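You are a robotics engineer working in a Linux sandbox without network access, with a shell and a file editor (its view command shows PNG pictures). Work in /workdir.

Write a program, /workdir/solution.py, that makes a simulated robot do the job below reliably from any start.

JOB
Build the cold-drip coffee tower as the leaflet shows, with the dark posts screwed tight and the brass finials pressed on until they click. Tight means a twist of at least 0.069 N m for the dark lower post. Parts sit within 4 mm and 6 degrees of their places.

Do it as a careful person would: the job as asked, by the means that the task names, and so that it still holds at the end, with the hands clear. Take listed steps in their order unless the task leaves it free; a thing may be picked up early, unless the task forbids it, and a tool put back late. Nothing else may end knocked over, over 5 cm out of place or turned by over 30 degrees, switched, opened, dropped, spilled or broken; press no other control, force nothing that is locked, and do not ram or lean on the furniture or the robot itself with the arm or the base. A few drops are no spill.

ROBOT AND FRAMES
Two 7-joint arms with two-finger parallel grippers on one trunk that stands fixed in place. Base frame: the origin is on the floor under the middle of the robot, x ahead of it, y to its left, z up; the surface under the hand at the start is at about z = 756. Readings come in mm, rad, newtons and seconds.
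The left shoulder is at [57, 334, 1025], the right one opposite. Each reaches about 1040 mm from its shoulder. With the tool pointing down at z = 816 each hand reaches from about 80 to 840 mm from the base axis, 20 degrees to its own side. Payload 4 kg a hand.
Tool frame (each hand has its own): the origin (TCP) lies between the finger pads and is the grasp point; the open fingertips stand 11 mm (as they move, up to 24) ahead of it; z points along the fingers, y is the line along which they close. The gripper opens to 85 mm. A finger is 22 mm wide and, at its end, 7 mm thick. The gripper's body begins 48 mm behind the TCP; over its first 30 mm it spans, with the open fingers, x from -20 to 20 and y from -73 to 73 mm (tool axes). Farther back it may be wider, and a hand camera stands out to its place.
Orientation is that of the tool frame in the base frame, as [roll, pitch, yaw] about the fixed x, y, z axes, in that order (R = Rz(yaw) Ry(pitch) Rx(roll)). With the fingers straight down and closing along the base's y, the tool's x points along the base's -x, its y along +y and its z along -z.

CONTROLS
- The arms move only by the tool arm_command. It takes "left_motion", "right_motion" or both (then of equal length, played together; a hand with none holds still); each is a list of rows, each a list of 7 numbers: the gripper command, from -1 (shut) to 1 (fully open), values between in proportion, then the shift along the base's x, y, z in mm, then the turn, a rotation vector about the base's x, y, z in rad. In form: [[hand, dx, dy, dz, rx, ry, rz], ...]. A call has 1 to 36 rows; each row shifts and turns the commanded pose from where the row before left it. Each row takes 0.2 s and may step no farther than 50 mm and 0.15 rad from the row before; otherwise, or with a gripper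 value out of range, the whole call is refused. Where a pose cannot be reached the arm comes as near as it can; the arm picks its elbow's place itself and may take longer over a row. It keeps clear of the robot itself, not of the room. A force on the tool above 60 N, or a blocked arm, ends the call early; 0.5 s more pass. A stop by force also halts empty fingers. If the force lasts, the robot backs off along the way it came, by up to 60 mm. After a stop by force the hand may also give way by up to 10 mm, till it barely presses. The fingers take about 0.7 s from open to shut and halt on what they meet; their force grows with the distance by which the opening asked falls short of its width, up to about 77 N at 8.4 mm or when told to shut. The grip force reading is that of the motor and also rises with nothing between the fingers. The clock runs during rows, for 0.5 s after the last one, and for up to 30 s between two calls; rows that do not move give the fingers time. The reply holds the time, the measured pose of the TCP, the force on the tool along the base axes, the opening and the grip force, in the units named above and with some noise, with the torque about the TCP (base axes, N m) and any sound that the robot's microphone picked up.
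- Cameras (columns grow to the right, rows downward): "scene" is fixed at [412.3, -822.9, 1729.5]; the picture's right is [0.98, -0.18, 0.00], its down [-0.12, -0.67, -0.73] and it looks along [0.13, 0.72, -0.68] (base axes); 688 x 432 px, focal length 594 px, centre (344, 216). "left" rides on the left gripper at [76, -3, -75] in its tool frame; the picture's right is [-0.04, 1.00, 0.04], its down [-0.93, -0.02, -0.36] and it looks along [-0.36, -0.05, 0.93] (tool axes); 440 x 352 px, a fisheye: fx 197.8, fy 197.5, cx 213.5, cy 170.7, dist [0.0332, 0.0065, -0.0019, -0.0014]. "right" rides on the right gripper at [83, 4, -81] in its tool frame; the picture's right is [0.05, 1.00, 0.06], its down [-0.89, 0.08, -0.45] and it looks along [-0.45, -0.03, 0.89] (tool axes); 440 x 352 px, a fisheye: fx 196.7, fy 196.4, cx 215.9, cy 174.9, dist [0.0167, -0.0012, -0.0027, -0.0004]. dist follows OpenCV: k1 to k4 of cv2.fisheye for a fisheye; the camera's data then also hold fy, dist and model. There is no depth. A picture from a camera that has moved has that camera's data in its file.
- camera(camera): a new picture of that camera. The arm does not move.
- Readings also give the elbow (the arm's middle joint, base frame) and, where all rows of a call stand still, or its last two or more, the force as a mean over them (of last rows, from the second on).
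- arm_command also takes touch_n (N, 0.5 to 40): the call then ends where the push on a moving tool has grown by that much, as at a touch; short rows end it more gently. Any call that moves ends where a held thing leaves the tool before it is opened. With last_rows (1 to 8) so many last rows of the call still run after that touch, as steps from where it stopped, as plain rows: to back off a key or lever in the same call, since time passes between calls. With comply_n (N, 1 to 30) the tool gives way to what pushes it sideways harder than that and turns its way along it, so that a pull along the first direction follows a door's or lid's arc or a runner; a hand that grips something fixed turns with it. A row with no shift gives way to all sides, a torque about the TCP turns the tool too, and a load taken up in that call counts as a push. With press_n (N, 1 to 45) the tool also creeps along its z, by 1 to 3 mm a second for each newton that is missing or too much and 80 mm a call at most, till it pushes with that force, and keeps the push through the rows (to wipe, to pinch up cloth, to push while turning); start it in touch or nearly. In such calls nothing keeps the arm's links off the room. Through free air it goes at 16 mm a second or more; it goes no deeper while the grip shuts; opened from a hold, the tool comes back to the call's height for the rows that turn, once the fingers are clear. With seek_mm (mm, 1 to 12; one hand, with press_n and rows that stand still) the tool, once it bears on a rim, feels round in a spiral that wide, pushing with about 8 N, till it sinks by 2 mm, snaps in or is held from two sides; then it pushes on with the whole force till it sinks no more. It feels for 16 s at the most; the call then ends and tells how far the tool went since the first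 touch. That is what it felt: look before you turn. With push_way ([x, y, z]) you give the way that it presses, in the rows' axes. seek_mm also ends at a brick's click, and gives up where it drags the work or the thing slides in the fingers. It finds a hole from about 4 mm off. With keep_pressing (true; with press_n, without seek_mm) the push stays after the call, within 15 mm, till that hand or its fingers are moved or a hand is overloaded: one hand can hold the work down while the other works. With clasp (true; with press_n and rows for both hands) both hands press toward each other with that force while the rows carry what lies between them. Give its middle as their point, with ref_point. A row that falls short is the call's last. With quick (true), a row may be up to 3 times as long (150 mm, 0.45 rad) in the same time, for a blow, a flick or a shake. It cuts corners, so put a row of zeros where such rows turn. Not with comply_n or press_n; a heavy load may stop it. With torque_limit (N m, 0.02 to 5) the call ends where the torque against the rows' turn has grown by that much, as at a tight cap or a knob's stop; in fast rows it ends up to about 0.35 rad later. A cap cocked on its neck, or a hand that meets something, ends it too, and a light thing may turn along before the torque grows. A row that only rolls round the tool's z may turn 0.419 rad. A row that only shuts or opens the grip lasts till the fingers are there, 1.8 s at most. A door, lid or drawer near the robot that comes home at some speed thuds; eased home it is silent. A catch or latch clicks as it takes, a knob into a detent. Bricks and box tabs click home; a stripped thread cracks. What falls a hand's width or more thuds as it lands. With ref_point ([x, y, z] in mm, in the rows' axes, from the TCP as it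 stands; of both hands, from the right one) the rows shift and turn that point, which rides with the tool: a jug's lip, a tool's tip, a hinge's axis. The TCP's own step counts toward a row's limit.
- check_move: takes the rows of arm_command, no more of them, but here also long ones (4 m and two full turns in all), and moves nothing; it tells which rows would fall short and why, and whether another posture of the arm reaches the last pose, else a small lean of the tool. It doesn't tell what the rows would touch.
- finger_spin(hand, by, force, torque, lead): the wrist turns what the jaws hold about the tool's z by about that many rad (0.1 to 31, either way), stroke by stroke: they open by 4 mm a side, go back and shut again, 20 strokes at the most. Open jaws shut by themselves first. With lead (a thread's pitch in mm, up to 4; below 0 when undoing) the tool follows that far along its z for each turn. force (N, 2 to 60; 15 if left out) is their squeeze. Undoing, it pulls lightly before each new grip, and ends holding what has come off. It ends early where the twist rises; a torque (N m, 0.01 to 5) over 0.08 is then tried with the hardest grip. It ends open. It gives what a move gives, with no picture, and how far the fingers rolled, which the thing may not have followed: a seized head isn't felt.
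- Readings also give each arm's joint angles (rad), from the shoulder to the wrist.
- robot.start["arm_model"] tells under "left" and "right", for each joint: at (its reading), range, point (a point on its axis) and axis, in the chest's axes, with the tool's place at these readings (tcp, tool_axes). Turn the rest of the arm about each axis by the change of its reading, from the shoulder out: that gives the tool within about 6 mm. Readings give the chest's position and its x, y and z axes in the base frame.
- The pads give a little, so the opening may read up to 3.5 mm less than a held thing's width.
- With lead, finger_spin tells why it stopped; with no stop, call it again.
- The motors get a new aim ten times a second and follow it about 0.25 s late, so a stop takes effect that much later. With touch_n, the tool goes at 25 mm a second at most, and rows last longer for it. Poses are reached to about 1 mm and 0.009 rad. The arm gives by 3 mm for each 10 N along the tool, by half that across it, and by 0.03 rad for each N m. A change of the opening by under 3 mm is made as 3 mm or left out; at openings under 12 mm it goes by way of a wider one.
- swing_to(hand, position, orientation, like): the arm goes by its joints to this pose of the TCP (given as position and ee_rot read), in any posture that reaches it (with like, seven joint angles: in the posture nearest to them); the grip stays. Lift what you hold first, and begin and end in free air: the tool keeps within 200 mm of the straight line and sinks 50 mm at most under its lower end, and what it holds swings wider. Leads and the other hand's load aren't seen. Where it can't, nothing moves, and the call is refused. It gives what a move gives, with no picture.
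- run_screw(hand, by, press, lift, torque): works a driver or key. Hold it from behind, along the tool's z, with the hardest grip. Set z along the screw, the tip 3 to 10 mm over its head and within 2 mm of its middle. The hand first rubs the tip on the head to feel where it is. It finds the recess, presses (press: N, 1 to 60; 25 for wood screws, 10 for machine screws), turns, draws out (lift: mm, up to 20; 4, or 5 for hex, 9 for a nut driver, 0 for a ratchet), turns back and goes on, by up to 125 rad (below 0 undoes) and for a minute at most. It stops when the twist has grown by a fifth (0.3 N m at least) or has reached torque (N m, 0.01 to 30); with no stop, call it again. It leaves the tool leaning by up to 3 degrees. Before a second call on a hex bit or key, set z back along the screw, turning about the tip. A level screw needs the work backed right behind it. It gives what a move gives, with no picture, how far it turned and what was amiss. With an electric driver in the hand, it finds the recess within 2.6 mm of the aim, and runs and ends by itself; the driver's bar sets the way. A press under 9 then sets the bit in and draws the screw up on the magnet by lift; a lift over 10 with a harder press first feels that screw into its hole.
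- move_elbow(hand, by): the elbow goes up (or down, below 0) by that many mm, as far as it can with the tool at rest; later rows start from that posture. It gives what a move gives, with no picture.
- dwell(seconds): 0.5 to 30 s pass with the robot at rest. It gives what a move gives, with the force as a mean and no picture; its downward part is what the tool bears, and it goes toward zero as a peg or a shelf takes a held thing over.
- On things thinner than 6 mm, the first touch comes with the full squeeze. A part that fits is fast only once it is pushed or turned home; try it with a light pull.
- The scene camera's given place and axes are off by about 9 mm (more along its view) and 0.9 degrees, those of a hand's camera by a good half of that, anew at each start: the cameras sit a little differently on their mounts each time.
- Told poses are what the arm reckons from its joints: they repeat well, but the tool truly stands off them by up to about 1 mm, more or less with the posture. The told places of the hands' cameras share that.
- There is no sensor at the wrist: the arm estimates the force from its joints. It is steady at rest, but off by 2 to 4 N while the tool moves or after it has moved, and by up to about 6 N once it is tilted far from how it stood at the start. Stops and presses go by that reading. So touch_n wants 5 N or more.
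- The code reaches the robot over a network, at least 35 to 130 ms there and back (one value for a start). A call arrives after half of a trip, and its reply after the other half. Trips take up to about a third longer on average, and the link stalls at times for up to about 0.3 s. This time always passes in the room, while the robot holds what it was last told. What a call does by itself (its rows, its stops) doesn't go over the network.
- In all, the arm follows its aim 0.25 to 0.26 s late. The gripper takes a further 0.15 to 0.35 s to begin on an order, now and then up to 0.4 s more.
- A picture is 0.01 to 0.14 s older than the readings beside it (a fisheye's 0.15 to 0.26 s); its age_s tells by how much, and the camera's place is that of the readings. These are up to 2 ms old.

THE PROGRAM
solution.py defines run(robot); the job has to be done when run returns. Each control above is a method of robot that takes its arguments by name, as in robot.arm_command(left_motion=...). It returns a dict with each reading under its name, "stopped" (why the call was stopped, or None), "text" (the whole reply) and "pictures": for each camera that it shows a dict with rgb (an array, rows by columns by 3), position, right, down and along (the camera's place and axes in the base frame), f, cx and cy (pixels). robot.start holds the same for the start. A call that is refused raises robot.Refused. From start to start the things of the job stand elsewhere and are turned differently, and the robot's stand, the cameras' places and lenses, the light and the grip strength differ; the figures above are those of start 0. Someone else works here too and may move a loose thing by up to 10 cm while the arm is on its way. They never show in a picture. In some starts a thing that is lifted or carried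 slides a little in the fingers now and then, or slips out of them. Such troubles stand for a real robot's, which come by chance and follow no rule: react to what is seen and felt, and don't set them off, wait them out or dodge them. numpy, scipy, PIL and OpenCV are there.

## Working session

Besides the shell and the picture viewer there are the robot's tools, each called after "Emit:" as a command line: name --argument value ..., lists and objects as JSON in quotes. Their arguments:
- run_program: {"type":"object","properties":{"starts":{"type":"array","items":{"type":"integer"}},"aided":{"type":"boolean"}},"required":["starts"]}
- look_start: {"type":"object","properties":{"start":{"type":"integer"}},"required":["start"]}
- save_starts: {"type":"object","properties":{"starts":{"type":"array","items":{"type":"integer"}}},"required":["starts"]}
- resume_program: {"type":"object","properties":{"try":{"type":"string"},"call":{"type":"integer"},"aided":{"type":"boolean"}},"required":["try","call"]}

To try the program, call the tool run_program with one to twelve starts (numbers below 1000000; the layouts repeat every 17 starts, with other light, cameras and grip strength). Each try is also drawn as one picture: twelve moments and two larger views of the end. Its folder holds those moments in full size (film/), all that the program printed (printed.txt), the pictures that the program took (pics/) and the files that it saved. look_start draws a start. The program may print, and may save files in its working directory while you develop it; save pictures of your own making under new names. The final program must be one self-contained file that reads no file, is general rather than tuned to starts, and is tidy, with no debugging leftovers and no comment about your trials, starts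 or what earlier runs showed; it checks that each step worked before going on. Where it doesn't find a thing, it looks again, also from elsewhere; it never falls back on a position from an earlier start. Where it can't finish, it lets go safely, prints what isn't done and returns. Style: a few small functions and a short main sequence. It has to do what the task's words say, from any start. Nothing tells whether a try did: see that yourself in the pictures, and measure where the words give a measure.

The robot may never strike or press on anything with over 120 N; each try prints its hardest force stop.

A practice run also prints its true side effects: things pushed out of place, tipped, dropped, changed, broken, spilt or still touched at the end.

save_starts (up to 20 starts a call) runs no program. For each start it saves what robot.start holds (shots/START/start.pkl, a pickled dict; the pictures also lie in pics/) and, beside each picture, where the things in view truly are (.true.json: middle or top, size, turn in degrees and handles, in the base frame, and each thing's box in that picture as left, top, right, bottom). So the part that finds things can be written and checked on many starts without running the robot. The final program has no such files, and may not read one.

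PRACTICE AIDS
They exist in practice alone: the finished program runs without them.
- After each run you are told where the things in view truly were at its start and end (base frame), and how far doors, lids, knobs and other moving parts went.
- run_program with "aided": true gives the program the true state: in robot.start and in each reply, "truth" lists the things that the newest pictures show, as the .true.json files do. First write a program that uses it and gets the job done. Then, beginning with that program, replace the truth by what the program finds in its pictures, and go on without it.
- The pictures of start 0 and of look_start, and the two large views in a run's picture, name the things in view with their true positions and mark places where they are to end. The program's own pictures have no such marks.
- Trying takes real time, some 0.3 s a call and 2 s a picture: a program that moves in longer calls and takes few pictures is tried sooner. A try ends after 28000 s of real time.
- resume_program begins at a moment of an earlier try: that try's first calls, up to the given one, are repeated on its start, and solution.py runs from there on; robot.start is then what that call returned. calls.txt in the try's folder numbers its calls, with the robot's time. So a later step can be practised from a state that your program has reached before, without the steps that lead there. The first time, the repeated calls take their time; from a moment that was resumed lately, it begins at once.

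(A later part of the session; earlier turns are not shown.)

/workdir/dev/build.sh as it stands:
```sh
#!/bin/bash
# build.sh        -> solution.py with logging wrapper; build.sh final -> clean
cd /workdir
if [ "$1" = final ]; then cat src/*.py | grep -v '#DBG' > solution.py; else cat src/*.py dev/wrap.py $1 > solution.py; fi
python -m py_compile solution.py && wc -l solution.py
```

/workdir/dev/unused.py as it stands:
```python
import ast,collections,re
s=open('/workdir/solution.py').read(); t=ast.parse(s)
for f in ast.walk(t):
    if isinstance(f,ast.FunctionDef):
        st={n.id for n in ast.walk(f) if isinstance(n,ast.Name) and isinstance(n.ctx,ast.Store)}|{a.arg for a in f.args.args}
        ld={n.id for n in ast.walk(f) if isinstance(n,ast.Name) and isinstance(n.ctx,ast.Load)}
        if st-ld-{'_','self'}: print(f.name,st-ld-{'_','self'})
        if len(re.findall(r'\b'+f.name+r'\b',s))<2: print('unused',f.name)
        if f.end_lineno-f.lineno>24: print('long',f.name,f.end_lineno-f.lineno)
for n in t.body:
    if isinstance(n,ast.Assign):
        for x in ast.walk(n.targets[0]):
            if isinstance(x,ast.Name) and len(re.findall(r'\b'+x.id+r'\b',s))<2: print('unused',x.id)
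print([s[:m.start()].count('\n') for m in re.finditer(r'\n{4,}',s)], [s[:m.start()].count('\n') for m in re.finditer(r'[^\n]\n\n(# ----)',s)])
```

```bash
cd /workdir/dev && grep -v 'n=17 cpu [0-9]* $' t5.out; wc -l t5.out
```

```text
023_start42 n=17 cpu 77 | pale post [ 569. -323.  837.] t0 0.54 d0| finial [ 792. -427.  771.] t90 0.51 d0| chamber [ 817. -204.  802.] t52 0.52 d0
023_start43 n=17 cpu 69 | chamber [839. -62. 801.] t40 0.54 d0
023_start44 n=17 cpu 95 | pale post [ 521. -238.  838.] t0 0.53 d0| pale post [ 534. -340.  838.] t0 0.52 d0| pale post [ 507. -299.  838.] t0 0.47 d0| finial [ 426. -466.  775.] t0 0.45 d0
023_start46 n=17 cpu 67 | pale post [ 599. -199.  842.] t0 0.53 d0| pale post [579. -72. 842.] t0 0.53 d0| pale post [ 618. -122.  842.] t0 0.51 d0
023_start47 n=17 cpu 57 | pale post [ 422. -152.  837.] t0 0.53 d0
023_start50 n=17 cpu 65 | finial [ 347. -329.  765.] t90 0.55 d0
023_start53 n=17 cpu 54 | shelf [601. 266. 777.] t0 0.72 d197
023_start56 n=17 cpu 56 | funnel [ 673. -216.  768.] t20 0.63 d0
022_start36 n=17 cpu 59 | pale post [ 575. -250.  823.] t0 0.52 d0
022_start38 n=17 cpu 61 | dark post [ 549. -135.  835.] t0 0.53 d0| pale post [605. -55. 827.] t0 0.54 d0| pale post [631. -95. 827.] t0 0.52 d0
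022_start39 n=17 cpu 57 | funnel [ 673. -215.  766.] t21 0.59 d0
022_start44 n=17 cpu 85 | pale post [ 521. -237.  838.] t0 0.55 d0| pale post [ 534. -340.  838.] t0 0.52 d0| pale post [ 506. -299.  838.] t0 0.48 d0| finial [ 426. -466.  774.] t0 0.47 d0
022_start45 n=17 cpu 55 | finial [ 305. -512.  772.] t0 0.54 d0
022_start48 n=17 cpu 64 | chamber [684.  20. 803.] t0 0.52 d0| funnel [ 732. -228.  767.] t20 0.59 d0| pale post [ 488. -131.  828.] t0 0.54 d0
022_start51 n=17 cpu 54 | pale post [604. -50. 834.] t0 0.53 d0
021_start23 n=17 cpu 60 | chamber [688.  38. 797.] t0 0.54 d0| pale post [544. -93. 820.] t0 0.51 d0| pale post [554. -36. 820.] t0 0.50 d0
021_start25 n=17 cpu 67 | finial [ 800. -428.  770.] t90 0.55 d0| chamber [ 822. -202.  802.] t47 0.57 d0
021_start26 n=17 cpu 65 | chamber [837. -64. 800.] t41 0.52 d0
021_start28 n=17 cpu 78 | pale post [ 461. -348.  834.] t0 0.48 d0| finial [ 304. -513.  771.] t0 0.43 d0
021_start30 n=17 cpu 55 | pale post [ 422. -152.  838.] t0 0.54 d0
021_start31 n=17 cpu 68 | pale post [ 487. -131.  827.] t0 0.52 d0| funnel [ 731. -228.  765.] t21 0.51 d0
021_start32 n=17 cpu 58 | pale post [460. -26. 834.] t0 0.54 d0
021_start33 n=17 cpu 58 | finial [ 355. -331.  768.] t0 0.55 d2
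021_start34 n=17 cpu 73 | dark post [ 535. -128.  842.] t0 0.55 d0| pale post [ 630. -172.  834.] t0 0.54 d0| pale post [ 626. -118.  834.] t0 0.51 d0| pale post [604. -51. 834.] t0 0.48 d0
multiprocessing.pool.RemoteTraceback: 
"""
Traceback (most recent call last):
  File "/workdir/dev/t5.py", line 7, in one
    V = survey_views(B, P)
  File "/workdir/dev/common.py", line 77, in survey_views
    V = views_in(B, P, 0, max(p['n'] for p in P if not p['state']['built']))
                          ~~~^^^^^^^^^^^^^^^^^^^^^^^^^^^^^^^^^^^^^^^^^^^^^^
ValueError: max() iterable argument is empty
"""

The above exception was the direct cause of the following exception:

Traceback (most recent call last):
  File "/workdir/dev/t5.py", line 21, in <module>
    for s in p.imap(one, names): print(s, flush=True)
             ~~~~~~^^^^^^^^^^^^
ValueError: max() iterable argument is empty
59 t5.out
```

```bash
cd /workdir && dev/build.sh final && python dev/unused.py; awk 'length>120' solution.py; dev/build.sh; cp -r src old/src_024
```

```text
1587 solution.py
long edges 30
unused run
long survey 25
[258] []
1674 solution.py
```

Emit:
run_program --starts '[58,59,60,61,62,63,64,65,66,67,68,69]'

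```text
start 58: the program ran to its end; ended at 1747 s after 582 calls; force stops 0; side effects: none; picture: runs/024_start58/film.png
truly, at the start (base frame, mm): tower base middle [557.0, 137.0, 775.0], turned -81.0 degrees; pale upper post middle [560.0, -24.0, 822.0], turned -81.0 degrees; pale upper post middle [570.0, -67.0, 822.0], turned 153.0 degrees; pale upper post middle [570.0, -146.0, 822.0], turned 144.0 degrees; round shelf middle [616.0, 327.0, 774.0], turned -81.0 degrees; round shelf middle [449.0, 422.0, 774.0], turned 77.0 degrees; small glass carafe middle [445.0, 271.0, 797.0], turned -81.0 degrees; china funnel middle [601.0, -200.0, 771.0], turned -29.0 degrees; glass brew chamber middle [697.0, 90.0, 798.0], turned 159.0 degrees; lift-out filter middle [796.0, -87.0, 793.0], turned -38.0 degrees; glass water globe middle [626.0, 479.0, 803.0], turned -81.0 degrees; globe lid middle [734.0, -153.0, 772.0], turned 166.0 degrees; dark lower post middle [486.0, -36.0, 830.0], turned -81.0 degrees; brass finial middle [469.0, -99.0, 770.0], turned -174.0 degrees; dark lower post middle [502.0, -104.0, 830.0], turned -113.0 degrees; brass finial middle [529.0, -89.0, 770.0], turned -76.0 degrees
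truly, at the end (base frame, mm): tower base middle [558.0, 137.0, 775.0], turned -80.0 degrees; pale upper post middle [537.0, 79.0, 957.0], turned -40.0 degrees; pale upper post middle [519.0, 185.0, 957.0], turned -167.0 degrees; pale upper post middle [619.0, 147.0, 957.0], turned 163.0 degrees; round shelf middle [559.0, 136.0, 889.0], turned 40.0 degrees; round shelf middle [558.0, 137.0, 1006.0], turned 160.0 degrees; small glass carafe middle [559.0, 137.0, 817.0], turned 119.0 degrees; glass brew chamber middle [559.0, 137.0, 916.0], turned 177.0 degrees; lift-out filter middle [559.0, 137.0, 926.0], turned -8.0 degrees; glass water globe middle [559.0, 138.0, 1038.0], turned -50.0 degrees; globe lid middle [560.0, 137.0, 1089.0], turned 157.0 degrees; dark lower post middle [519.0, 185.0, 850.0], turned 61.0 degrees; brass finial middle [537.0, 79.0, 1022.0], turned 156.0 degrees; dark lower post middle [537.0, 79.0, 850.0], turned 119.0 degrees; brass finial middle [519.0, 185.0, 1022.0], turned -96.0 degrees; dark lower post middle [619.0, 147.0, 850.0], turned -143.0 degrees

start 59: the program ran to its end; ended at 1870 s after 658 calls; force stops 0; side effects: none; picture: runs/024_start59/film.png
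truly, at the start (base frame, mm): tower base middle [622.0, -114.0, 789.0], turned -95.0 degrees; pale upper post middle [586.0, -270.0, 836.0], turned -95.0 degrees; pale upper post middle [569.0, -323.0, 836.0], turned 79.0 degrees; pale upper post middle [561.0, -361.0, 836.0], turned 53.0 degrees; round shelf middle [725.0, 55.0, 788.0], turned -95.0 degrees; round shelf middle [586.0, 193.0, 788.0], turned -162.0 degrees; small glass carafe middle [546.0, 42.0, 811.0], turned -95.0 degrees; china funnel middle [663.0, -344.0, 785.0], turned 37.0 degrees; glass brew chamber middle [818.0, -202.0, 799.0], turned -86.0 degrees; lift-out filter middle [621.0, -466.0, 818.0], turned 93.0 degrees; glass water globe middle [772.0, 199.0, 817.0], turned -95.0 degrees; globe lid middle [701.0, -438.0, 787.0], turned -77.0 degrees; dark lower post middle [511.0, -264.0, 843.0], turned -95.0 degrees; brass finial middle [614.0, -304.0, 784.0], turned 157.0 degrees; dark lower post middle [501.0, -310.0, 843.0], turned -38.0 degrees; brass finial middle [723.0, -312.0, 784.0], turned -112.0 degrees
truly, at the end (base frame, mm): tower base middle [621.0, -115.0, 789.0], turned -95.0 degrees; pale upper post middle [586.0, -165.0, 970.0], turned -18.0 degrees; pale upper post middle [594.0, -59.0, 970.0], turned -3.0 degrees; round shelf middle [621.0, -115.0, 1019.0], turned -94.0 degrees; round shelf middle [621.0, -115.0, 902.0], turned 145.0 degrees; small glass carafe middle [621.0, -115.0, 831.0], turned -20.0 degrees; glass brew chamber middle [620.0, -116.0, 930.0], turned -122.0 degrees; glass water globe middle [621.0, -115.0, 1051.0], turned -80.0 degrees; globe lid middle [622.0, -115.0, 1102.0], turned 8.0 degrees; dark lower post middle [586.0, -165.0, 864.0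], turned 88.0 degrees; brass finial middle [586.0, -165.0, 1035.0], turned 172.0 degrees; dark lower post middle [594.0, -59.0, 864.0], turned -145.0 degrees; brass finial middle [682.0, -120.0, 1035.0], turned -118.0 degrees; dark lower post middle [682.0, -120.0, 864.0], turned 81.0 degrees; brass finial middle [594.0, -59.0, 1035.0], turned -111.0 degrees

start 60: the program ran to its end; ended at 2423 s after 780 calls; force stops 0; side effects: tower finial on the floor; picture: runs/024_start60/film.png
truly, at the start (base frame, mm): tower base middle [615.0, 54.0, 786.0], turned -85.0 degrees; pale upper post middle [605.0, -133.0, 834.0], turned -92.0 degrees; pale upper post middle [621.0, -183.0, 834.0], turned -77.0 degrees; pale upper post middle [590.0, -239.0, 834.0], turned 175.0 degrees; round shelf middle [689.0, 243.0, 785.0], turned -85.0 degrees; round shelf middle [526.0, 349.0, 785.0], turned -127.0 degrees; small glass carafe middle [511.0, 198.0, 808.0], turned -85.0 degrees; china funnel middle [805.0, -147.0, 781.0], turned 120.0 degrees; glass brew chamber middle [838.0, -64.0, 801.0], turned 87.0 degrees; lift-out filter middle [661.0, -155.0, 816.0], turned -7.0 degrees; glass water globe middle [711.0, 397.0, 814.0], turned -85.0 degrees; globe lid middle [743.0, -279.0, 783.0], turned 36.0 degrees; dark lower post middle [531.0, -131.0, 842.0], turned -90.0 degrees; brass finial middle [713.0, -219.0, 781.0], turned -94.0 degrees; dark lower post middle [520.0, -185.0, 842.0], turned 86.0 degrees; brass finial middle [726.0, -113.0, 781.0], turned 61.0 degrees
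truly, at the end (base frame, mm): tower base middle [614.0, 55.0, 786.0], turned -85.0 degrees; pale upper post middle [677.0, 60.0, 972.0], turned -87.0 degrees; pale upper post middle [587.0, -2.0, 972.0], turned -113.0 degrees; pale upper post middle [578.0, 107.0, 972.0], turned -71.0 degrees; round shelf middle [615.0, 55.0, 902.0], turned -85.0 degrees; round shelf middle [615.0, 55.0, 1022.0], turned 34.0 degrees; small glass carafe middle [614.0, 54.0, 829.0], turned -70.0 degrees; glass brew chamber middle [615.0, 54.0, 930.0], turned 180.0 degrees; lift-out filter middle [615.0, 54.0, 941.0], turned 7.0 degrees; glass water globe middle [712.0, 397.0, 814.0], turned -85.0 degrees; globe lid middle [743.0, -279.0, 783.0], turned 36.0 degrees; brass finial middle [587.0, -2.0, 1039.0], turned -79.0 degrees; dark lower post middle [677.0, 60.0, 863.0], turned -66.0 degrees; brass finial middle [727.0, -113.0, 781.0], turned 61.0 degrees; dark lower post middle [587.0, -2.0, 863.0], turned 67.0 degrees
Not done: finial, finial, globe, lid. Stopped at the first of these: no hand can get at it.

start 61: the program ran to its end; ended at 1763 s after 629 calls; force stops 0; side effects: none; picture: runs/024_start61/film.png
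truly, at the start (base frame, mm): tower base middle [547.0, -76.0, 792.0], turned -91.0 degrees; pale upper post middle [521.0, -237.0, 839.0], turned -91.0 degrees; pale upper post middle [507.0, -299.0, 839.0], turned -31.0 degrees; pale upper post middle [534.0, -340.0, 839.0], turned 29.0 degrees; round shelf middle [640.0, 103.0, 791.0], turned -91.0 degrees; round shelf middle [497.0, 201.0, 791.0], turned -114.0 degrees; small glass carafe middle [459.0, 77.0, 814.0], turned -91.0 degrees; china funnel middle [668.0, -400.0, 787.0], turned -143.0 degrees; glass brew chamber middle [703.0, -178.0, 815.0], turned 177.0 degrees; lift-out filter middle [714.0, -305.0, 821.0], turned -131.0 degrees; glass water globe middle [677.0, 252.0, 820.0], turned -91.0 degrees; globe lid middle [627.0, -325.0, 789.0], turned 56.0 degrees; dark lower post middle [445.0, -236.0, 847.0], turned -91.0 degrees; brass finial middle [560.0, -397.0, 786.0], turned -170.0 degrees; dark lower post middle [421.0, -287.0, 847.0], turned 101.0 degrees; brass finial middle [427.0, -468.0, 775.0], turned -94.0 degrees
truly, at the end (base frame, mm): tower base middle [547.0, -76.0, 792.0], turned -91.0 degrees; pale upper post middle [610.0, -77.0, 976.0], turned -152.0 degrees; pale upper post middle [515.0, -130.0, 976.0], turned -61.0 degrees; pale upper post middle [517.0, -22.0, 976.0], turned -15.0 degrees; round shelf middle [546.0, -76.0, 1025.0], turned -91.0 degrees; round shelf middle [547.0, -77.0, 907.0], turned 29.0 degrees; small glass carafe middle [549.0, -77.0, 834.0], turned -52.0 degrees; glass brew chamber middle [547.0, -77.0, 935.0], turned -155.0 degrees; lift-out filter middle [549.0, -77.0, 945.0], turned -122.0 degrees; glass water globe middle [546.0, -76.0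, 1058.0], turned -84.0 degrees; globe lid middle [547.0, -77.0, 1110.0], turned 4.0 degrees; dark lower post middle [515.0, -130.0, 868.0], turned 27.0 degrees; brass finial middle [515.0, -130.0, 1042.0], turned -111.0 degrees; dark lower post middle [610.0, -77.0, 868.0], turned 9.0 degrees; brass finial middle [609.0, -77.0, 1042.0], turned -114.0 degrees; dark lower post middle [516.0, -22.0, 868.0], turned -167.0 degrees

start 62: the program ran to its end; ended at 1606 s after 567 calls; force stops 0; side effects: none; picture: runs/024_start62/film.png
truly, at the start (base frame, mm): tower base middle [528.0, -163.0, 788.0], turned -102.0 degrees; pale upper post middle [471.0, -316.0, 835.0], turned -102.0 degrees; pale upper post middle [461.0, -348.0, 835.0], turned 178.0 degrees; pale upper post middle [468.0, -418.0, 835.0], turned 124.0 degrees; round shelf middle [655.0, -6.0, 787.0], turned -102.0 degrees; round shelf middle [550.0, 141.0, 787.0], turned -120.0 degrees; small glass carafe middle [472.0, 5.0, 810.0], turned -102.0 degrees; china funnel middle [583.0, -457.0, 783.0], turned -100.0 degrees; glass brew chamber middle [657.0, -268.0, 811.0], turned 98.0 degrees; lift-out filter middle [665.0, -463.0, 806.0], turned 19.0 degrees; glass water globe middle [721.0, 134.0, 816.0], turned -102.0 degrees; globe lid middle [570.0, -536.0, 785.0], turned 51.0 degrees; dark lower post middle [396.0, -300.0, 843.0], turned -102.0 degrees; brass finial middle [534.0, -354.0, 783.0], turned 149.0 degrees; dark lower post middle [395.0, -358.0, 843.0], turned -40.0 degrees; brass finial middle [305.0, -513.0, 771.0], turned 110.0 degrees
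truly, at the end (base frame, mm): tower base middle [528.0, -161.0, 788.0], turned -100.0 degrees; pale upper post middle [487.0, -209.0, 972.0], turned -16.0 degrees; round shelf middle [528.0, -161.0, 903.0], turned 140.0 degrees; round shelf middle [528.0, -160.0, 1022.0], turned -100.0 degrees; small glass carafe middle [527.0, -161.0, 831.0], turned 27.0 degrees; glass brew chamber middle [528.0, -161.0, 931.0], turned 19.0 degrees; glass water globe middle [528.0, -160.0, 1055.0], turned 167.0 degrees; globe lid middle [528.0, -161.0, 1106.0], turned 170.0 degrees; dark lower post middle [487.0, -209.0, 864.0], turned -104.0 degrees; brass finial middle [487.0, -209.0, 1039.0], turned 138.0 degrees; dark lower post middle [507.0, -102.0, 864.0], turned -41.0 degrees; brass finial middle [590.0, -172.0, 1039.0], turned -71.0 degrees; dark lower post middle [590.0, -172.0, 864.0], turned 148.0 degrees; brass finial middle [507.0, -102.0, 1039.0], turned 95.0 degrees

start 63: the program ran to its end; ended at 1862 s after 599 calls; force stops 0; side effects: none; picture: runs/024_start63/film.png
truly, at the start (base frame, mm): tower base middle [625.0, 98.0, 793.0], turned -88.0 degrees; pale upper post middle [579.0, -71.0, 843.0], turned -118.0 degrees; pale upper post middle [617.0, -122.0, 843.0], turned -129.0 degrees; pale upper post middle [599.0, -198.0, 843.0], turned 137.0 degrees; round shelf middle [712.0, 291.0, 792.0], turned -88.0 degrees; round shelf middle [559.0, 397.0, 792.0], turned -117.0 degrees; small glass carafe middle [524.0, 254.0, 816.0], turned -88.0 degrees; china funnel middle [765.0, -128.0, 788.0], turned -120.0 degrees; glass brew chamber middle [771.0, 69.0, 818.0], turned -95.0 degrees; lift-out filter middle [855.0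, -182.0, 812.0], turned -34.0 degrees; glass water globe middle [743.0, 451.0, 823.0], turned -88.0 degrees; globe lid middle [690.0, -141.0, 790.0], turned 158.0 degrees; dark lower post middle [539.0, -80.0, 851.0], turned 21.0 degrees; brass finial middle [667.0, -265.0, 788.0], turned 168.0 degrees; dark lower post middle [536.0, -145.0, 851.0], turned 145.0 degrees; brass finial middle [553.0, -280.0, 788.0], turned 156.0 degrees
truly, at the end (base frame, mm): tower base middle [625.0, 98.0, 793.0], turned -88.0 degrees; pale upper post middle [590.0, 154.0, 987.0], turned -96.0 degrees; round shelf middle [625.0, 97.0, 1039.0], turned -88.0 degrees; round shelf middle [626.0, 98.0, 914.0], turned 32.0 degrees; glass brew chamber middle [626.0, 99.0, 944.0], turned -82.0 degrees; lift-out filter middle [625.0, 99.0, 954.0], turned 68.0 degrees; glass water globe middle [625.0, 97.0, 1074.0], turned -175.0 degrees; globe lid middle [626.0, 97.0, 1128.0], turned 131.0 degrees; dark lower post middle [590.0, 154.0, 873.0], turned -172.0 degrees; brass finial middle [594.0, 40.0, 1057.0], turned 161.0 degrees; brass finial middle [590.0, 154.0, 1057.0], turned 108.0 degrees; brass finial middle [691.0, 100.0, 1057.0], turned -25.0 degrees

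start 64: the program ran to its end; ended at 3032 s after 1068 calls; force stops 0; side effects: tower globe on the floor; picture: runs/024_start64/film.png
truly, at the start (base frame, mm): tower base middle [486.0, 35.0, 791.0], turned -101.0 degrees; pale upper post middle [431.0, -121.0, 839.0], turned -101.0 degrees; pale upper post middle [422.0, -153.0, 839.0], turned 88.0 degrees; pale upper post middle [417.0, -220.0, 839.0], turned -5.0 degrees; round shelf middle [611.0, 198.0, 790.0], turned -101.0 degrees; round shelf middle [502.0, 334.0, 790.0], turned 103.0 degrees; small glass carafe middle [426.0, 204.0, 813.0], turned -101.0 degrees; china funnel middle [642.0, -269.0, 775.0], turned -169.0 degrees; glass brew chamber middle [575.0, -109.0, 814.0], turned 78.0 degrees; lift-out filter middle [456.0, -166.0, 821.0], turned -46.0 degrees; glass water globe middle [675.0, 340.0, 819.0], turned -101.0 degrees; globe lid middle [348.0, -297.0, 788.0], turned -2.0 degrees; dark lower post middle [359.0, -129.0, 847.0], turned -105.0 degrees; brass finial middle [450.0, -273.0, 786.0], turned 19.0 degrees; dark lower post middle [350.0, -178.0, 847.0], turned 84.0 degrees; brass finial middle [288.0, -172.0, 774.0], turned 35.0 degrees
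truly, at the end (base frame, mm): tower base middle [489.0, 36.0, 791.0], turned -103.0 degrees; pale upper post middle [551.0, 21.0, 977.0], turned -14.0 degrees; pale upper post middle [471.0, 96.0, 977.0], turned 164.0 degrees; pale upper post middle [446.0, -11.0, 977.0], turned 140.0 degrees; round shelf middle [490.0, 35.0, 907.0], turned 137.0 degrees; round shelf middle [489.0, 36.0, 1028.0], turned -103.0 degrees; small glass carafe middle [490.0, 36.0, 834.0], turned -34.0 degrees; glass brew chamber middle [490.0, 35.0, 936.0], turned 133.0 degrees; lift-out filter middle [492.0, 35.0, 946.0], turned 1.0 degrees; glass water globe middle [72.0, 1044.0, 53.0], turned 53.0 degrees; globe lid middle [348.0, -297.0, 788.0], turned -2.0 degrees; dark lower post middle [446.0, -11.0, 868.0], turned -37.0 degrees; brass finial middle [446.0, -11.0, 1045.0], turned 107.0 degrees; dark lower post middle [551.0, 21.0, 868.0], turned -17.0 degrees; brass finial middle [550.0, 22.0, 1045.0], turned -89.0 degrees; dark lower post middle [471.0, 96.0, 868.0], turned -3.0 degrees
Not done: globe, lid. Stopped at the first of these: it was not found.

start 65: the program ran to its end; ended at 1760 s after 600 calls; force stops 0; side effects: none; picture: runs/024_start65/film.png
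truly, at the start (base frame, mm): tower base middle [520.0, 45.0, 778.0], turned -89.0 degrees; pale upper post middle [487.0, -131.0, 828.0], turned -116.0 degrees; pale upper post middle [483.0, -204.0, 828.0], turned -1.0 degrees; pale upper post middle [507.0, -270.0, 828.0], turned -136.0 degrees; round shelf middle [611.0, 237.0, 777.0], turned -89.0 degrees; round shelf middle [458.0, 367.0, 777.0], turned -67.0 degrees; small glass carafe middle [422.0, 203.0, 801.0], turned -89.0 degrees; china funnel middle [732.0, -227.0, 766.0], turned 165.0 degrees; glass brew chamber middle [684.0, 20.0, 803.0], turned -166.0 degrees; lift-out filter middle [392.0, -256.0, 809.0], turned 32.0 degrees; glass water globe middle [644.0, 396.0, 808.0], turned -89.0 degrees; globe lid middle [644.0, -297.0, 775.0], turned 75.0 degrees; dark lower post middle [409.0, -122.0, 836.0], turned -26.0 degrees; brass finial middle [452.0, -319.0, 773.0], turned -148.0 degrees; dark lower post middle [395.0, -198.0, 836.0], turned 128.0 degrees; brass finial middle [507.0, -312.0, 773.0], turned 112.0 degrees
truly, at the end (base frame, mm): tower base middle [521.0, 46.0, 778.0], turned -91.0 degrees; pale upper post middle [489.0, 104.0, 971.0], turned -47.0 degrees; pale upper post middle [586.0, 45.0, 971.0], turned 39.0 degrees; pale upper post middle [487.0, -10.0, 971.0], turned -178.0 degrees; round shelf middle [521.0, 46.0, 899.0], turned 149.0 degrees; round shelf middle [521.0, 46.0, 1024.0], turned 29.0 degrees; small glass carafe middle [522.0, 44.0, 823.0], turned 111.0 degrees; glass brew chamber middle [520.0, 45.0, 929.0], turned 163.0 degrees; lift-out filter middle [521.0, 45.0, 939.0], turned -149.0 degrees; glass water globe middle [521.0, 46.0, 1058.0], turned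 -69.0 degrees; globe lid middle [520.0, 46.0, 1113.0], turned 34.0 degrees; dark lower post middle [487.0, -11.0, 858.0], turned 34.0 degrees; brass finial middle [586.0, 45.0, 1042.0], turned -19.0 degrees; dark lower post middle [587.0, 45.0, 858.0], turned 149.0 degrees; brass finial middle [489.0, 104.0, 1042.0], turned 120.0 degrees; dark lower post middle [489.0, 103.0, 858.0], turned 160.0 degrees

start 66: the program ran to its end; ended at 1825 s after 595 calls; force stops 0; side effects: none; picture: runs/024_start66/film.png
truly, at the start (base frame, mm): tower base middle [479.0, 195.0, 788.0], turned -82.0 degrees; pale upper post middle [478.0, 32.0, 835.0], turned -82.0 degrees; pale upper post middle [460.0, -26.0, 835.0], turned -32.0 degrees; pale upper post middle [499.0, -91.0, 835.0], turned 127.0 degrees; round shelf middle [542.0, 387.0, 787.0], turned -82.0 degrees; round shelf middle [363.0, 484.0, 787.0], turned 147.0 degrees; small glass carafe middle [368.0, 333.0, 809.0], turned -82.0 degrees; china funnel middle [646.0, -145.0, 783.0], turned -48.0 degrees; glass brew chamber middle [558.0, 86.0, 811.0], turned -75.0 degrees; lift-out filter middle [532.0, -12.0, 817.0], turned -173.0 degrees; glass water globe middle [556.0, 540.0, 816.0], turned -82.0 degrees; globe lid middle [501.0, -143.0, 785.0], turned 58.0 degrees; dark lower post middle [403.0, 22.0, 843.0], turned -82.0 degrees; brass finial middle [417.0, -188.0, 782.0], turned 179.0 degrees; dark lower post middle [401.0, -22.0, 843.0], turned 50.0 degrees; brass finial middle [398.0, -135.0, 782.0], turned 138.0 degrees
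truly, at the end (base frame, mm): tower base middle [479.0, 196.0, 788.0], turned -82.0 degrees; round shelf middle [478.0, 195.0, 902.0], turned -82.0 degrees; round shelf middle [479.0, 195.0, 1021.0], turned -82.0 degrees; small glass carafe middle [478.0, 196.0, 830.0], turned 166.0 degrees; glass brew chamber middle [478.0, 195.0, 931.0], turned -176.0 degrees; glass water globe middle [479.0, 194.0, 1054.0], turned -164.0 degrees; globe lid middle [478.0, 195.0, 1105.0], turned -134.0 degrees; dark lower post middle [455.0, 138.0, 864.0], turned -23.0 degrees; brass finial middle [455.0, 138.0, 1038.0], turned 97.0 degrees; dark lower post middle [440.0, 245.0, 864.0], turned 167.0 degrees; brass finial middle [440.0, 245.0, 1038.0], turned -94.0 degrees; brass finial middle [541.0, 205.0, 1038.0], turned -38.0 degrees

start 67: the program ran to its end; ended at 1336 s after 399 calls; force stops 0; side effects: none; picture: runs/024_start67/film.png
truly, at the start (base frame, mm): tower base middle [549.0, -137.0, 784.0], turned -101.0 degrees; pale upper post middle [494.0, -291.0, 831.0], turned -101.0 degrees; pale upper post middle [471.0, -336.0, 831.0], turned -100.0 degrees; pale upper post middle [485.0, -409.0, 831.0], turned 169.0 degrees; round shelf middle [672.0, 23.0, 783.0], turned -101.0 degrees; round shelf middle [553.0, 175.0, 783.0], turned 72.0 degrees; small glass carafe middle [489.0, 30.0, 806.0], turned -101.0 degrees; china funnel middle [578.0, -504.0, 779.0], turned -137.0 degrees; glass brew chamber middle [672.0, -237.0, 807.0], turned -125.0 degrees; lift-out filter middle [560.0, -339.0, 813.0], turned -175.0 degrees; glass water globe middle [735.0, 164.0, 812.0], turned -101.0 degrees; globe lid middle [628.0, -422.0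, 781.0], turned 10.0 degrees; dark lower post middle [420.0, -276.0, 839.0], turned -101.0 degrees; brass finial middle [514.0, -508.0, 779.0], turned 32.0 degrees; dark lower post middle [405.0, -356.0, 839.0], turned -52.0 degrees; brass finial middle [356.0, -331.0, 765.0], turned 83.0 degrees
truly, at the end (base frame, mm): tower base middle [549.0, -137.0, 784.0], turned -100.0 degrees; pale upper post middle [495.0, -290.0, 831.0], turned -101.0 degrees; pale upper post middle [472.0, -336.0, 831.0], turned -100.0 degrees; pale upper post middle [485.0, -409.0, 831.0], turned 169.0 degrees; round shelf middle [672.0, 23.0, 783.0], turned -101.0 degrees; round shelf middle [554.0, 176.0, 783.0], turned 72.0 degrees; small glass carafe middle [549.0, -136.0, 827.0], turned -12.0 degrees; china funnel middle [546.0, -140.0, 876.0], turned -137.0 degrees; glass brew chamber middle [672.0, -237.0, 807.0], turned -125.0 degrees; lift-out filter middle [560.0, -339.0, 813.0], turned -175.0 degrees; glass water globe middle [735.0, 164.0, 812.0], turned -101.0 degrees; globe lid middle [628.0, -422.0, 781.0], turned 10.0 degrees; dark lower post middle [509.0, -184.0, 860.0], turned 38.0 degrees; brass finial middle [514.0, -507.0, 779.0], turned 32.0 degrees; dark lower post middle [528.0, -78.0, 860.0], turned -33.0 degrees; brass finial middle [356.0, -331.0, 765.0], turned 83.0 degrees
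Not done: funnel, shelf, chamber, filter, pale post, pale post, pale post, shelf, finial, finial, finial, globe, lid. Stopped at the first of these: no hand can get at it.

start 68: the program ran to its end; ended at 2023 s after 621 calls; force stops 0; side effects: none; picture: runs/024_start68/film.png
truly, at the start (base frame, mm): tower base middle [593.0, 134.0, 786.0], turned -78.0 degrees; pale upper post middle [604.0, -50.0, 835.0], turned -129.0 degrees; pale upper post middle [626.0, -118.0, 835.0], turned 119.0 degrees; pale upper post middle [631.0, -172.0, 835.0], turned -73.0 degrees; round shelf middle [644.0, 338.0, 785.0], turned -78.0 degrees; round shelf middle [459.0, 419.0, 785.0], turned 155.0 degrees; small glass carafe middle [466.0, 268.0, 809.0], turned -78.0 degrees; china funnel middle [761.0, -84.0, 781.0], turned -117.0 degrees; glass brew chamber middle [709.0, 203.0, 810.0], turned -100.0 degrees; lift-out filter middle [770.0, -18.0, 817.0], turned 135.0 degrees; glass water globe middle [646.0, 500.0, 815.0], turned -78.0 degrees; globe lid middle [670.0, -66.0, 783.0], turned -101.0 degrees; dark lower post middle [543.0, -53.0, 843.0], turned 112.0 degrees; brass finial middle [830.0, -139.0, 780.0], turned 96.0 degrees; dark lower post middle [535.0, -127.0, 843.0], turned 48.0 degrees; brass finial middle [685.0, -143.0, 780.0], turned -178.0 degrees
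truly, at the end (base frame, mm): tower base middle [592.0, 146.0, 786.0], turned -77.0 degrees; pale upper post middle [548.0, 194.0, 978.0], turned -107.0 degrees; pale upper post middle [656.0, 160.0, 978.0], turned 151.0 degrees; pale upper post middle [573.0, 83.0, 978.0], turned -90.0 degrees; round shelf middle [592.0, 146.0, 906.0], turned -77.0 degrees; round shelf middle [592.0, 146.0, 1030.0], turned -78.0 degrees; glass brew chamber middle [593.0, 146.0, 935.0], turned -98.0 degrees; glass water globe middle [592.0, 146.0, 1065.0], turned -65.0 degrees; globe lid middle [592.0, 146.0, 1119.0], turned -109.0 degrees; dark lower post middle [573.0, 83.0, 865.0], turned -85.0 degrees; brass finial middle [548.0, 194.0, 1048.0], turned -152.0 degrees; dark lower post middle [548.0, 194.0, 865.0], turned -86.0 degrees; brass finial middle [573.0, 83.0, 1048.0], turned 175.0 degrees; brass finial middle [656.0, 160.0, 1048.0], turned -63.0 degrees

start 69: the program ran to its end; ended at 1641 s after 585 calls; force stops 0; side effects: none; picture: runs/024_start69/film.png
truly, at the start (base frame, mm): tower base middle [555.0, 215.0, 785.0], turned -77.0 degrees; pale upper post middle [567.0, 56.0, 831.0], turned -77.0 degrees; pale upper post middle [583.0, 19.0, 831.0], turned -126.0 degrees; pale upper post middle [601.0, -66.0, 831.0], turned -130.0 degrees; round shelf middle [601.0, 406.0, 784.0], turned -77.0 degrees; round shelf middle [453.0, 490.0, 784.0], turned 118.0 degrees; small glass carafe middle [436.0, 339.0, 806.0], turned -77.0 degrees; china funnel middle [712.0, 18.0, 780.0], turned 136.0 degrees; glass brew chamber middle [657.0, 49.0, 808.0], turned 151.0 degrees; lift-out filter middle [807.0, -15.0, 803.0], turned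 -8.0 degrees; glass water globe middle [601.0, 556.0, 812.0], turned -77.0 degrees; globe lid middle [739.0, -100.0, 782.0], turned 120.0 degrees; dark lower post middle [495.0, 40.0, 839.0], turned -77.0 degrees; brass finial middle [502.0, -138.0, 780.0], turned -21.0 degrees; dark lower post middle [483.0, -4.0, 839.0], turned -107.0 degrees; brass finial middle [640.0, -63.0, 780.0], turned -124.0 degrees
truly, at the end (base frame, mm): tower base middle [555.0, 214.0, 785.0], turned -77.0 degrees; pale upper post middle [514.0, 259.0, 964.0], turned -16.0 degrees; pale upper post middle [537.0, 156.0, 964.0], turned -63.0 degrees; pale upper post middle [615.0, 227.0, 964.0], turned -97.0 degrees; round shelf middle [555.0, 214.0, 897.0], turned 163.0 degrees; round shelf middle [556.0, 214.0, 1013.0], turned -78.0 degrees; small glass carafe middle [555.0, 214.0, 827.0], turned -64.0 degrees; glass brew chamber middle [556.0, 214.0, 924.0], turned -167.0 degrees; lift-out filter middle [556.0, 213.0, 934.0], turned 25.0 degrees; glass water globe middle [556.0, 214.0, 1044.0], turned -175.0 degrees; globe lid middle [556.0, 214.0, 1095.0], turned -137.0 degrees; dark lower post middle [514.0, 259.0, 859.0], turned 141.0 degrees; brass finial middle [514.0, 259.0, 1029.0], turned -98.0 degrees; dark lower post middle [537.0, 156.0, 859.0], turned 21.0 degrees; brass finial middle [615.0, 227.0, 1029.0], turned 167.0 degrees; dark lower post middle [615.0, 227.0, 859.0], turned 20.0 degrees
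```

```bash
cd /workdir && python dev/sm.py 024 | sed 's/ T?//g' | grep -v '^  <[a-z]* [a-z]* [0-9.]* t[0-9]*>|\?$' | cut -c1-1100
```

```text
## 58 q3 2.07 q7 3.03 setbacks 0 
  <shelf left 0.48 t0>|[260] gap [-0.7 0.1 29.6]|[261] sought [-0.4 0 1.5]|
  <pale post left 0.19 t15>|[340] gap [-0.4 -0.5 27.2]|[341] sought [-0.7 -0.8 0.6]|
## 59 q3 1.73 q7 3.06 setbacks 2 
  <funnel right 1.36 t0>|[223] seen [0.4 -0.1 -0] 0.08|[223] !! it is not where it was|[237] revisit funnel [0 0 0] 0|[237] found funnel [717.8 -356.1 784.9] 0.0 0.74|
  <shelf left 0.72 t24>|[440] TURNED -2.78 0.5|
  <finial right 4.64 t45>|[461] seen [0.8 1.7 -0] 0.33|[464] load [-1.3 0.1 -0] [0, 0, 0] 0.16|[467] SLID [0, 0, 12] [0, 0, 0] 0.16|[471] !! no hand can bring it to its place|
## 60 q3 1.44 q7 2.83 setbacks 10 
  <shelf left 0.41 t0>|[426] tower [0.2 0.2 0] -24.48 0.5|
  <finial right 3.34 t0>|[459] . r 1r g32 t1541 [561.7 15.6 1073.5] F [-1.2 0.4 -1.1] w 32.1 0.1 [heard: thud]|[460] . r 6r g32 t1542 [565.7 14.8 1053.7] F [-0.9 -0.7 0] w 32.1 0.0 [heard: thud, thud]|[460] !! a finial did not click|[468] tower [0.4 -0.4 0] 24.59 0.58|[480] placed [-0.4 0.5 -3.2] [-0.7 -1.5] 3.38 0.17|[480] !! it does not sit in its place|[495] revisit finial [0.3 0.6 -2.3] 0.04|[495] found finial [722.4 -111.4 791.9] 0.0 0.5|[501] revisit finial [1.1 0.1 -11.2] 0.38|[507] revisit finial [0 0 0] 0|[507] found finial [725.1 -121.7 791.9] 0.0 0.37|[513] revisit finial [-0.8 0.1 -11.2] 0.39|[513] revisit finial [0.2 6.4 6.7] 0.23|[513] found finial [726.6 -112.7 780.5] 0.0 0.76|[519] revisit finial [0 0 0] 0|[519] found finial [725.2 -122.2 791.9] 0.0 0.37|
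  <finial right 3.9 t45>|[549] revisit finial [-0.8 0.5 -11.2] 0.39|[549] revisit finial [-0.7 3.1 0] 0.28|[549] found finial [726.7 -112.8 780.5] 0.0 0.78|[549] !! no hand can get at it|[564] revisit finial [0 0 0] 0|[570] found finial [726.1 -115.8 791.9] 0.0 0.37|[570] !! no hand can get at it|[591] revisit finial [0 0 0] 0|[603] found finial [726.1 -115.2 791.9] 0.0 0.39|[603] !! no hand can get at it|[624] revisit finial [0 0 0] 0|[642] found finial [727 -123.1 791.9] 0.0 0.37|[648] revisit finial [-2.7 0.7 -0] 0.23|[648] found finial [726.9 -112.9 780.5] 0.0 0.75|[648] !! no hand can get at it|[662] revisit finial [0 0 0] 0|[668] found finial [728.5 -112.3 791.9] 0.0 0.37
## 61 q3 1.2 q7 2.96 setbacks 1 
  <ASIDEfinial right 6.27 t45>|
  <dark post right 0.23 t15>|[176] gap [0.2 0.2 6.8]|[177] sought [0.1 0.5 -0.6]|
  <funnel right 1.32 t0>|[236] seen [-0.4 0.2 0] 0.03|[236] !! it is not where it was|[250] revisit funnel [-0.2 0.7 -0] 0.0|[250] found funnel [604.3 -405.7 787] 0.0 0.74|
  <shelf left 0.49 t0>|[296] TURNED 3.24 0.57|[298] gap [-0.2 0.4 37.6]|[299] sought [-0.2 0.4 3.8]|
  <pale post right 0.22 t15>|[399] gap [-0.4 0.7 3.3]
## 62 q3 1.23 q7 2.98 setbacks 0 
## 63 q3 1.39 q7 2.85 setbacks 0 
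  <pale post right 0.4 t30>|[365] seen [-0.2 0.2 -0] 0.33|
  <globe left 0.45 t30>|[556] seen [-0.2 0.4 0] 0.33
## 64 q3 3.05 q7 2.87 setbacks 10 
  <shelf left 0.3 t0>|[425] TURNED -2.9 0.46|[427] gap [0.4 -0.6 18.8]|[428] sought [0.7 -1 16.8]|
  <finial right 2.89 t0>|[453] load [0.3 -0.1 0.5] [0, 0, 0] 0.23|[454] . r 11r g13 t1455 [450.9 -273.7 861.9] F [-0.8 1.5 0.8] w 11.9 0.1 [stop8 the held thing left the tool|[454] !! stop8 the held thing left the tool|[469] revisit finial [0 0 0] 0|[469] found finial [451.7 -275.4 784.8] 0.0 0.79|
  <finial right 3.57 t0>|[512] seen [1.4 1 0] 0.08|[512] !! it is not where it was|[526] revisit finial [-4.2 -3.2 11.5] 0.02|[526] found finial [488.7 -297 784.8] 0.0 0.77|
  <finial left 4.82 t0>|[578] load [0, 0, -2] [0, 0, 0] 0.26|
  <globe left 0.27 t15>|[614] . l 11r g44 t1833 [674.1 339.3 1036.2] F [1 -1.1 -1.2] w 41.2 0.1 [heard: thud, stop11 the held thing left the tool|[614] !! stop11 the held thing left the tool|[615] . l 1r g64 t1834 [674.5 339.3 1036.3] F [0.4 -0.1 -1.6] w 64.0 0.1 [heard: thud]|[616] . l 7r g64 t1836 [673.7 340.1 1071.9] F [1.9 -1.5 -3.8] w 64.0 0.0 [heard: thud, thud, thud, thud]|[628] revisit globe [0 0 0] 0|[678] !! it was not found|[742] !! it was not found|[807] !! it was not found
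## 65 q3 2.58 q7 2.9 setbacks 0 
  <shelf left 0.42 t0>|[264] gap [0.3 -0.3 37.9]|[265] sought [0.1 0.2 37.3]|[269] gap [-0.4 0.5 34.7]|[270] sought [-0.4 -0.1 0.5]|
  <pale post left 0.29 t15>|[399] gap [0 -0 27.8]|[400] sought [0.3 0.1 0.6]
## 66 q3 1.67 q7 3.05 setbacks 0 
## 67 q3 1.91 q7 2.62 setbacks 8 
  <funnel right 1.3 t0>|[245] placed [-1.5 -2.5 6.5] [4.9 -0.6] 7.6 0.48|[245] !! it does not sit in its place|[260] revisit funnel [-0.9 -0.9 8.3] 0.33|[266] revisit funnel [-3.8 -0.8 1.3] 0.32|
  <funnel right 1.93 t0>|[268] seen [-0.4 0.6 0] 0.23|[270] !! the fingers did not close on it|[285] revisit funnel [8.5 -1.1 32.5] 0.4|[291] revisit funnel [-0.1 0.7 0.7] 0.41|[291] !! no hand can get at it|[311] revisit funnel [0.1 0.2 0.3] 0.4|[311] !! no hand can get at it|[326] revisit funnel [0.7 1.8 0.3] 0.41|[332] revisit funnel [-0.1 -0.1 -0.2] 0.39|[332] !! no hand can get at it|[347] revisit funnel [-0.9 0.7 0.8] 0.37|[353] revisit funnel [0.8 -0.4 -1] 0.39|[353] !! no hand can get at it|[368] revisit funnel [0.8 0.4 -0.1] 0.41|[374] revisit funnel [-0.1 0.6 -0.2] 0.39
## 68 q3 1.72 q7 2.74 setbacks 0 
  <dark post left 0.23 t15>|[120] gap [-0.2 0.2 7.6]|[121] sought [-0.1 1.6 0.6]|
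  <dark post left 0.25 t15>|[194] tower [4 3.5 -0] -2.06 0.66|
  <shelf left 0.43 t0>|[268] gap [-0.2 1 34.4]|[269] sought [-0.1 0.5 8.7]|[273] gap [0.3 0.1 37.2]|[274] sought [-0.4 0.2 12.6]|[275] sought [-4.6 7.5 0.8]|[283] tower [-1.9 8.2 0] 4.61 0.58|
  <finial right 3.58 t45>|[500] SLID [0, 0, 8] [0, 0, 0] 0.32|
## 69 q3 1.69 q7 2.65 setbacks 1 
  <filter right 3.96 t45>|[293] load [-0 0.1 0] [0, 0, 0] 0.17|[296] load [0, 0, -2] [0, 0, 0] 0.21|
  <shelf left 0.31 t0>|[399] gap [-0.1 0.4 4.3]|[400] sought [-0.3 0.1 3.9]|
  <finial left 3.93 t0>|[453] load [0, 0, 0] [0, 0, 0] 0.26|
  <finial right 4.28 t45>|[483] . r 11r g12 t1408 [642.8 -71.9 881.7] F [0.1 0.7 1.3] w 12.0 0.1 [stop9 the held thing left the tool|[483] !! stop9 the held thing left the tool|[498] revisit finial [0 0 0] 0|[498] found finial [641.3 -62.1 779.7] 0.0 0.75|
{'seen': [0.03, 0.33, 0.52], 'load': [0.16, 0.28, 0.47], 'seat': [0.5, 0.56, 0.66], 'tower': [0.49, 0.53, 0.62], 'placed': [0.17, 0.51, 0.6]}
```

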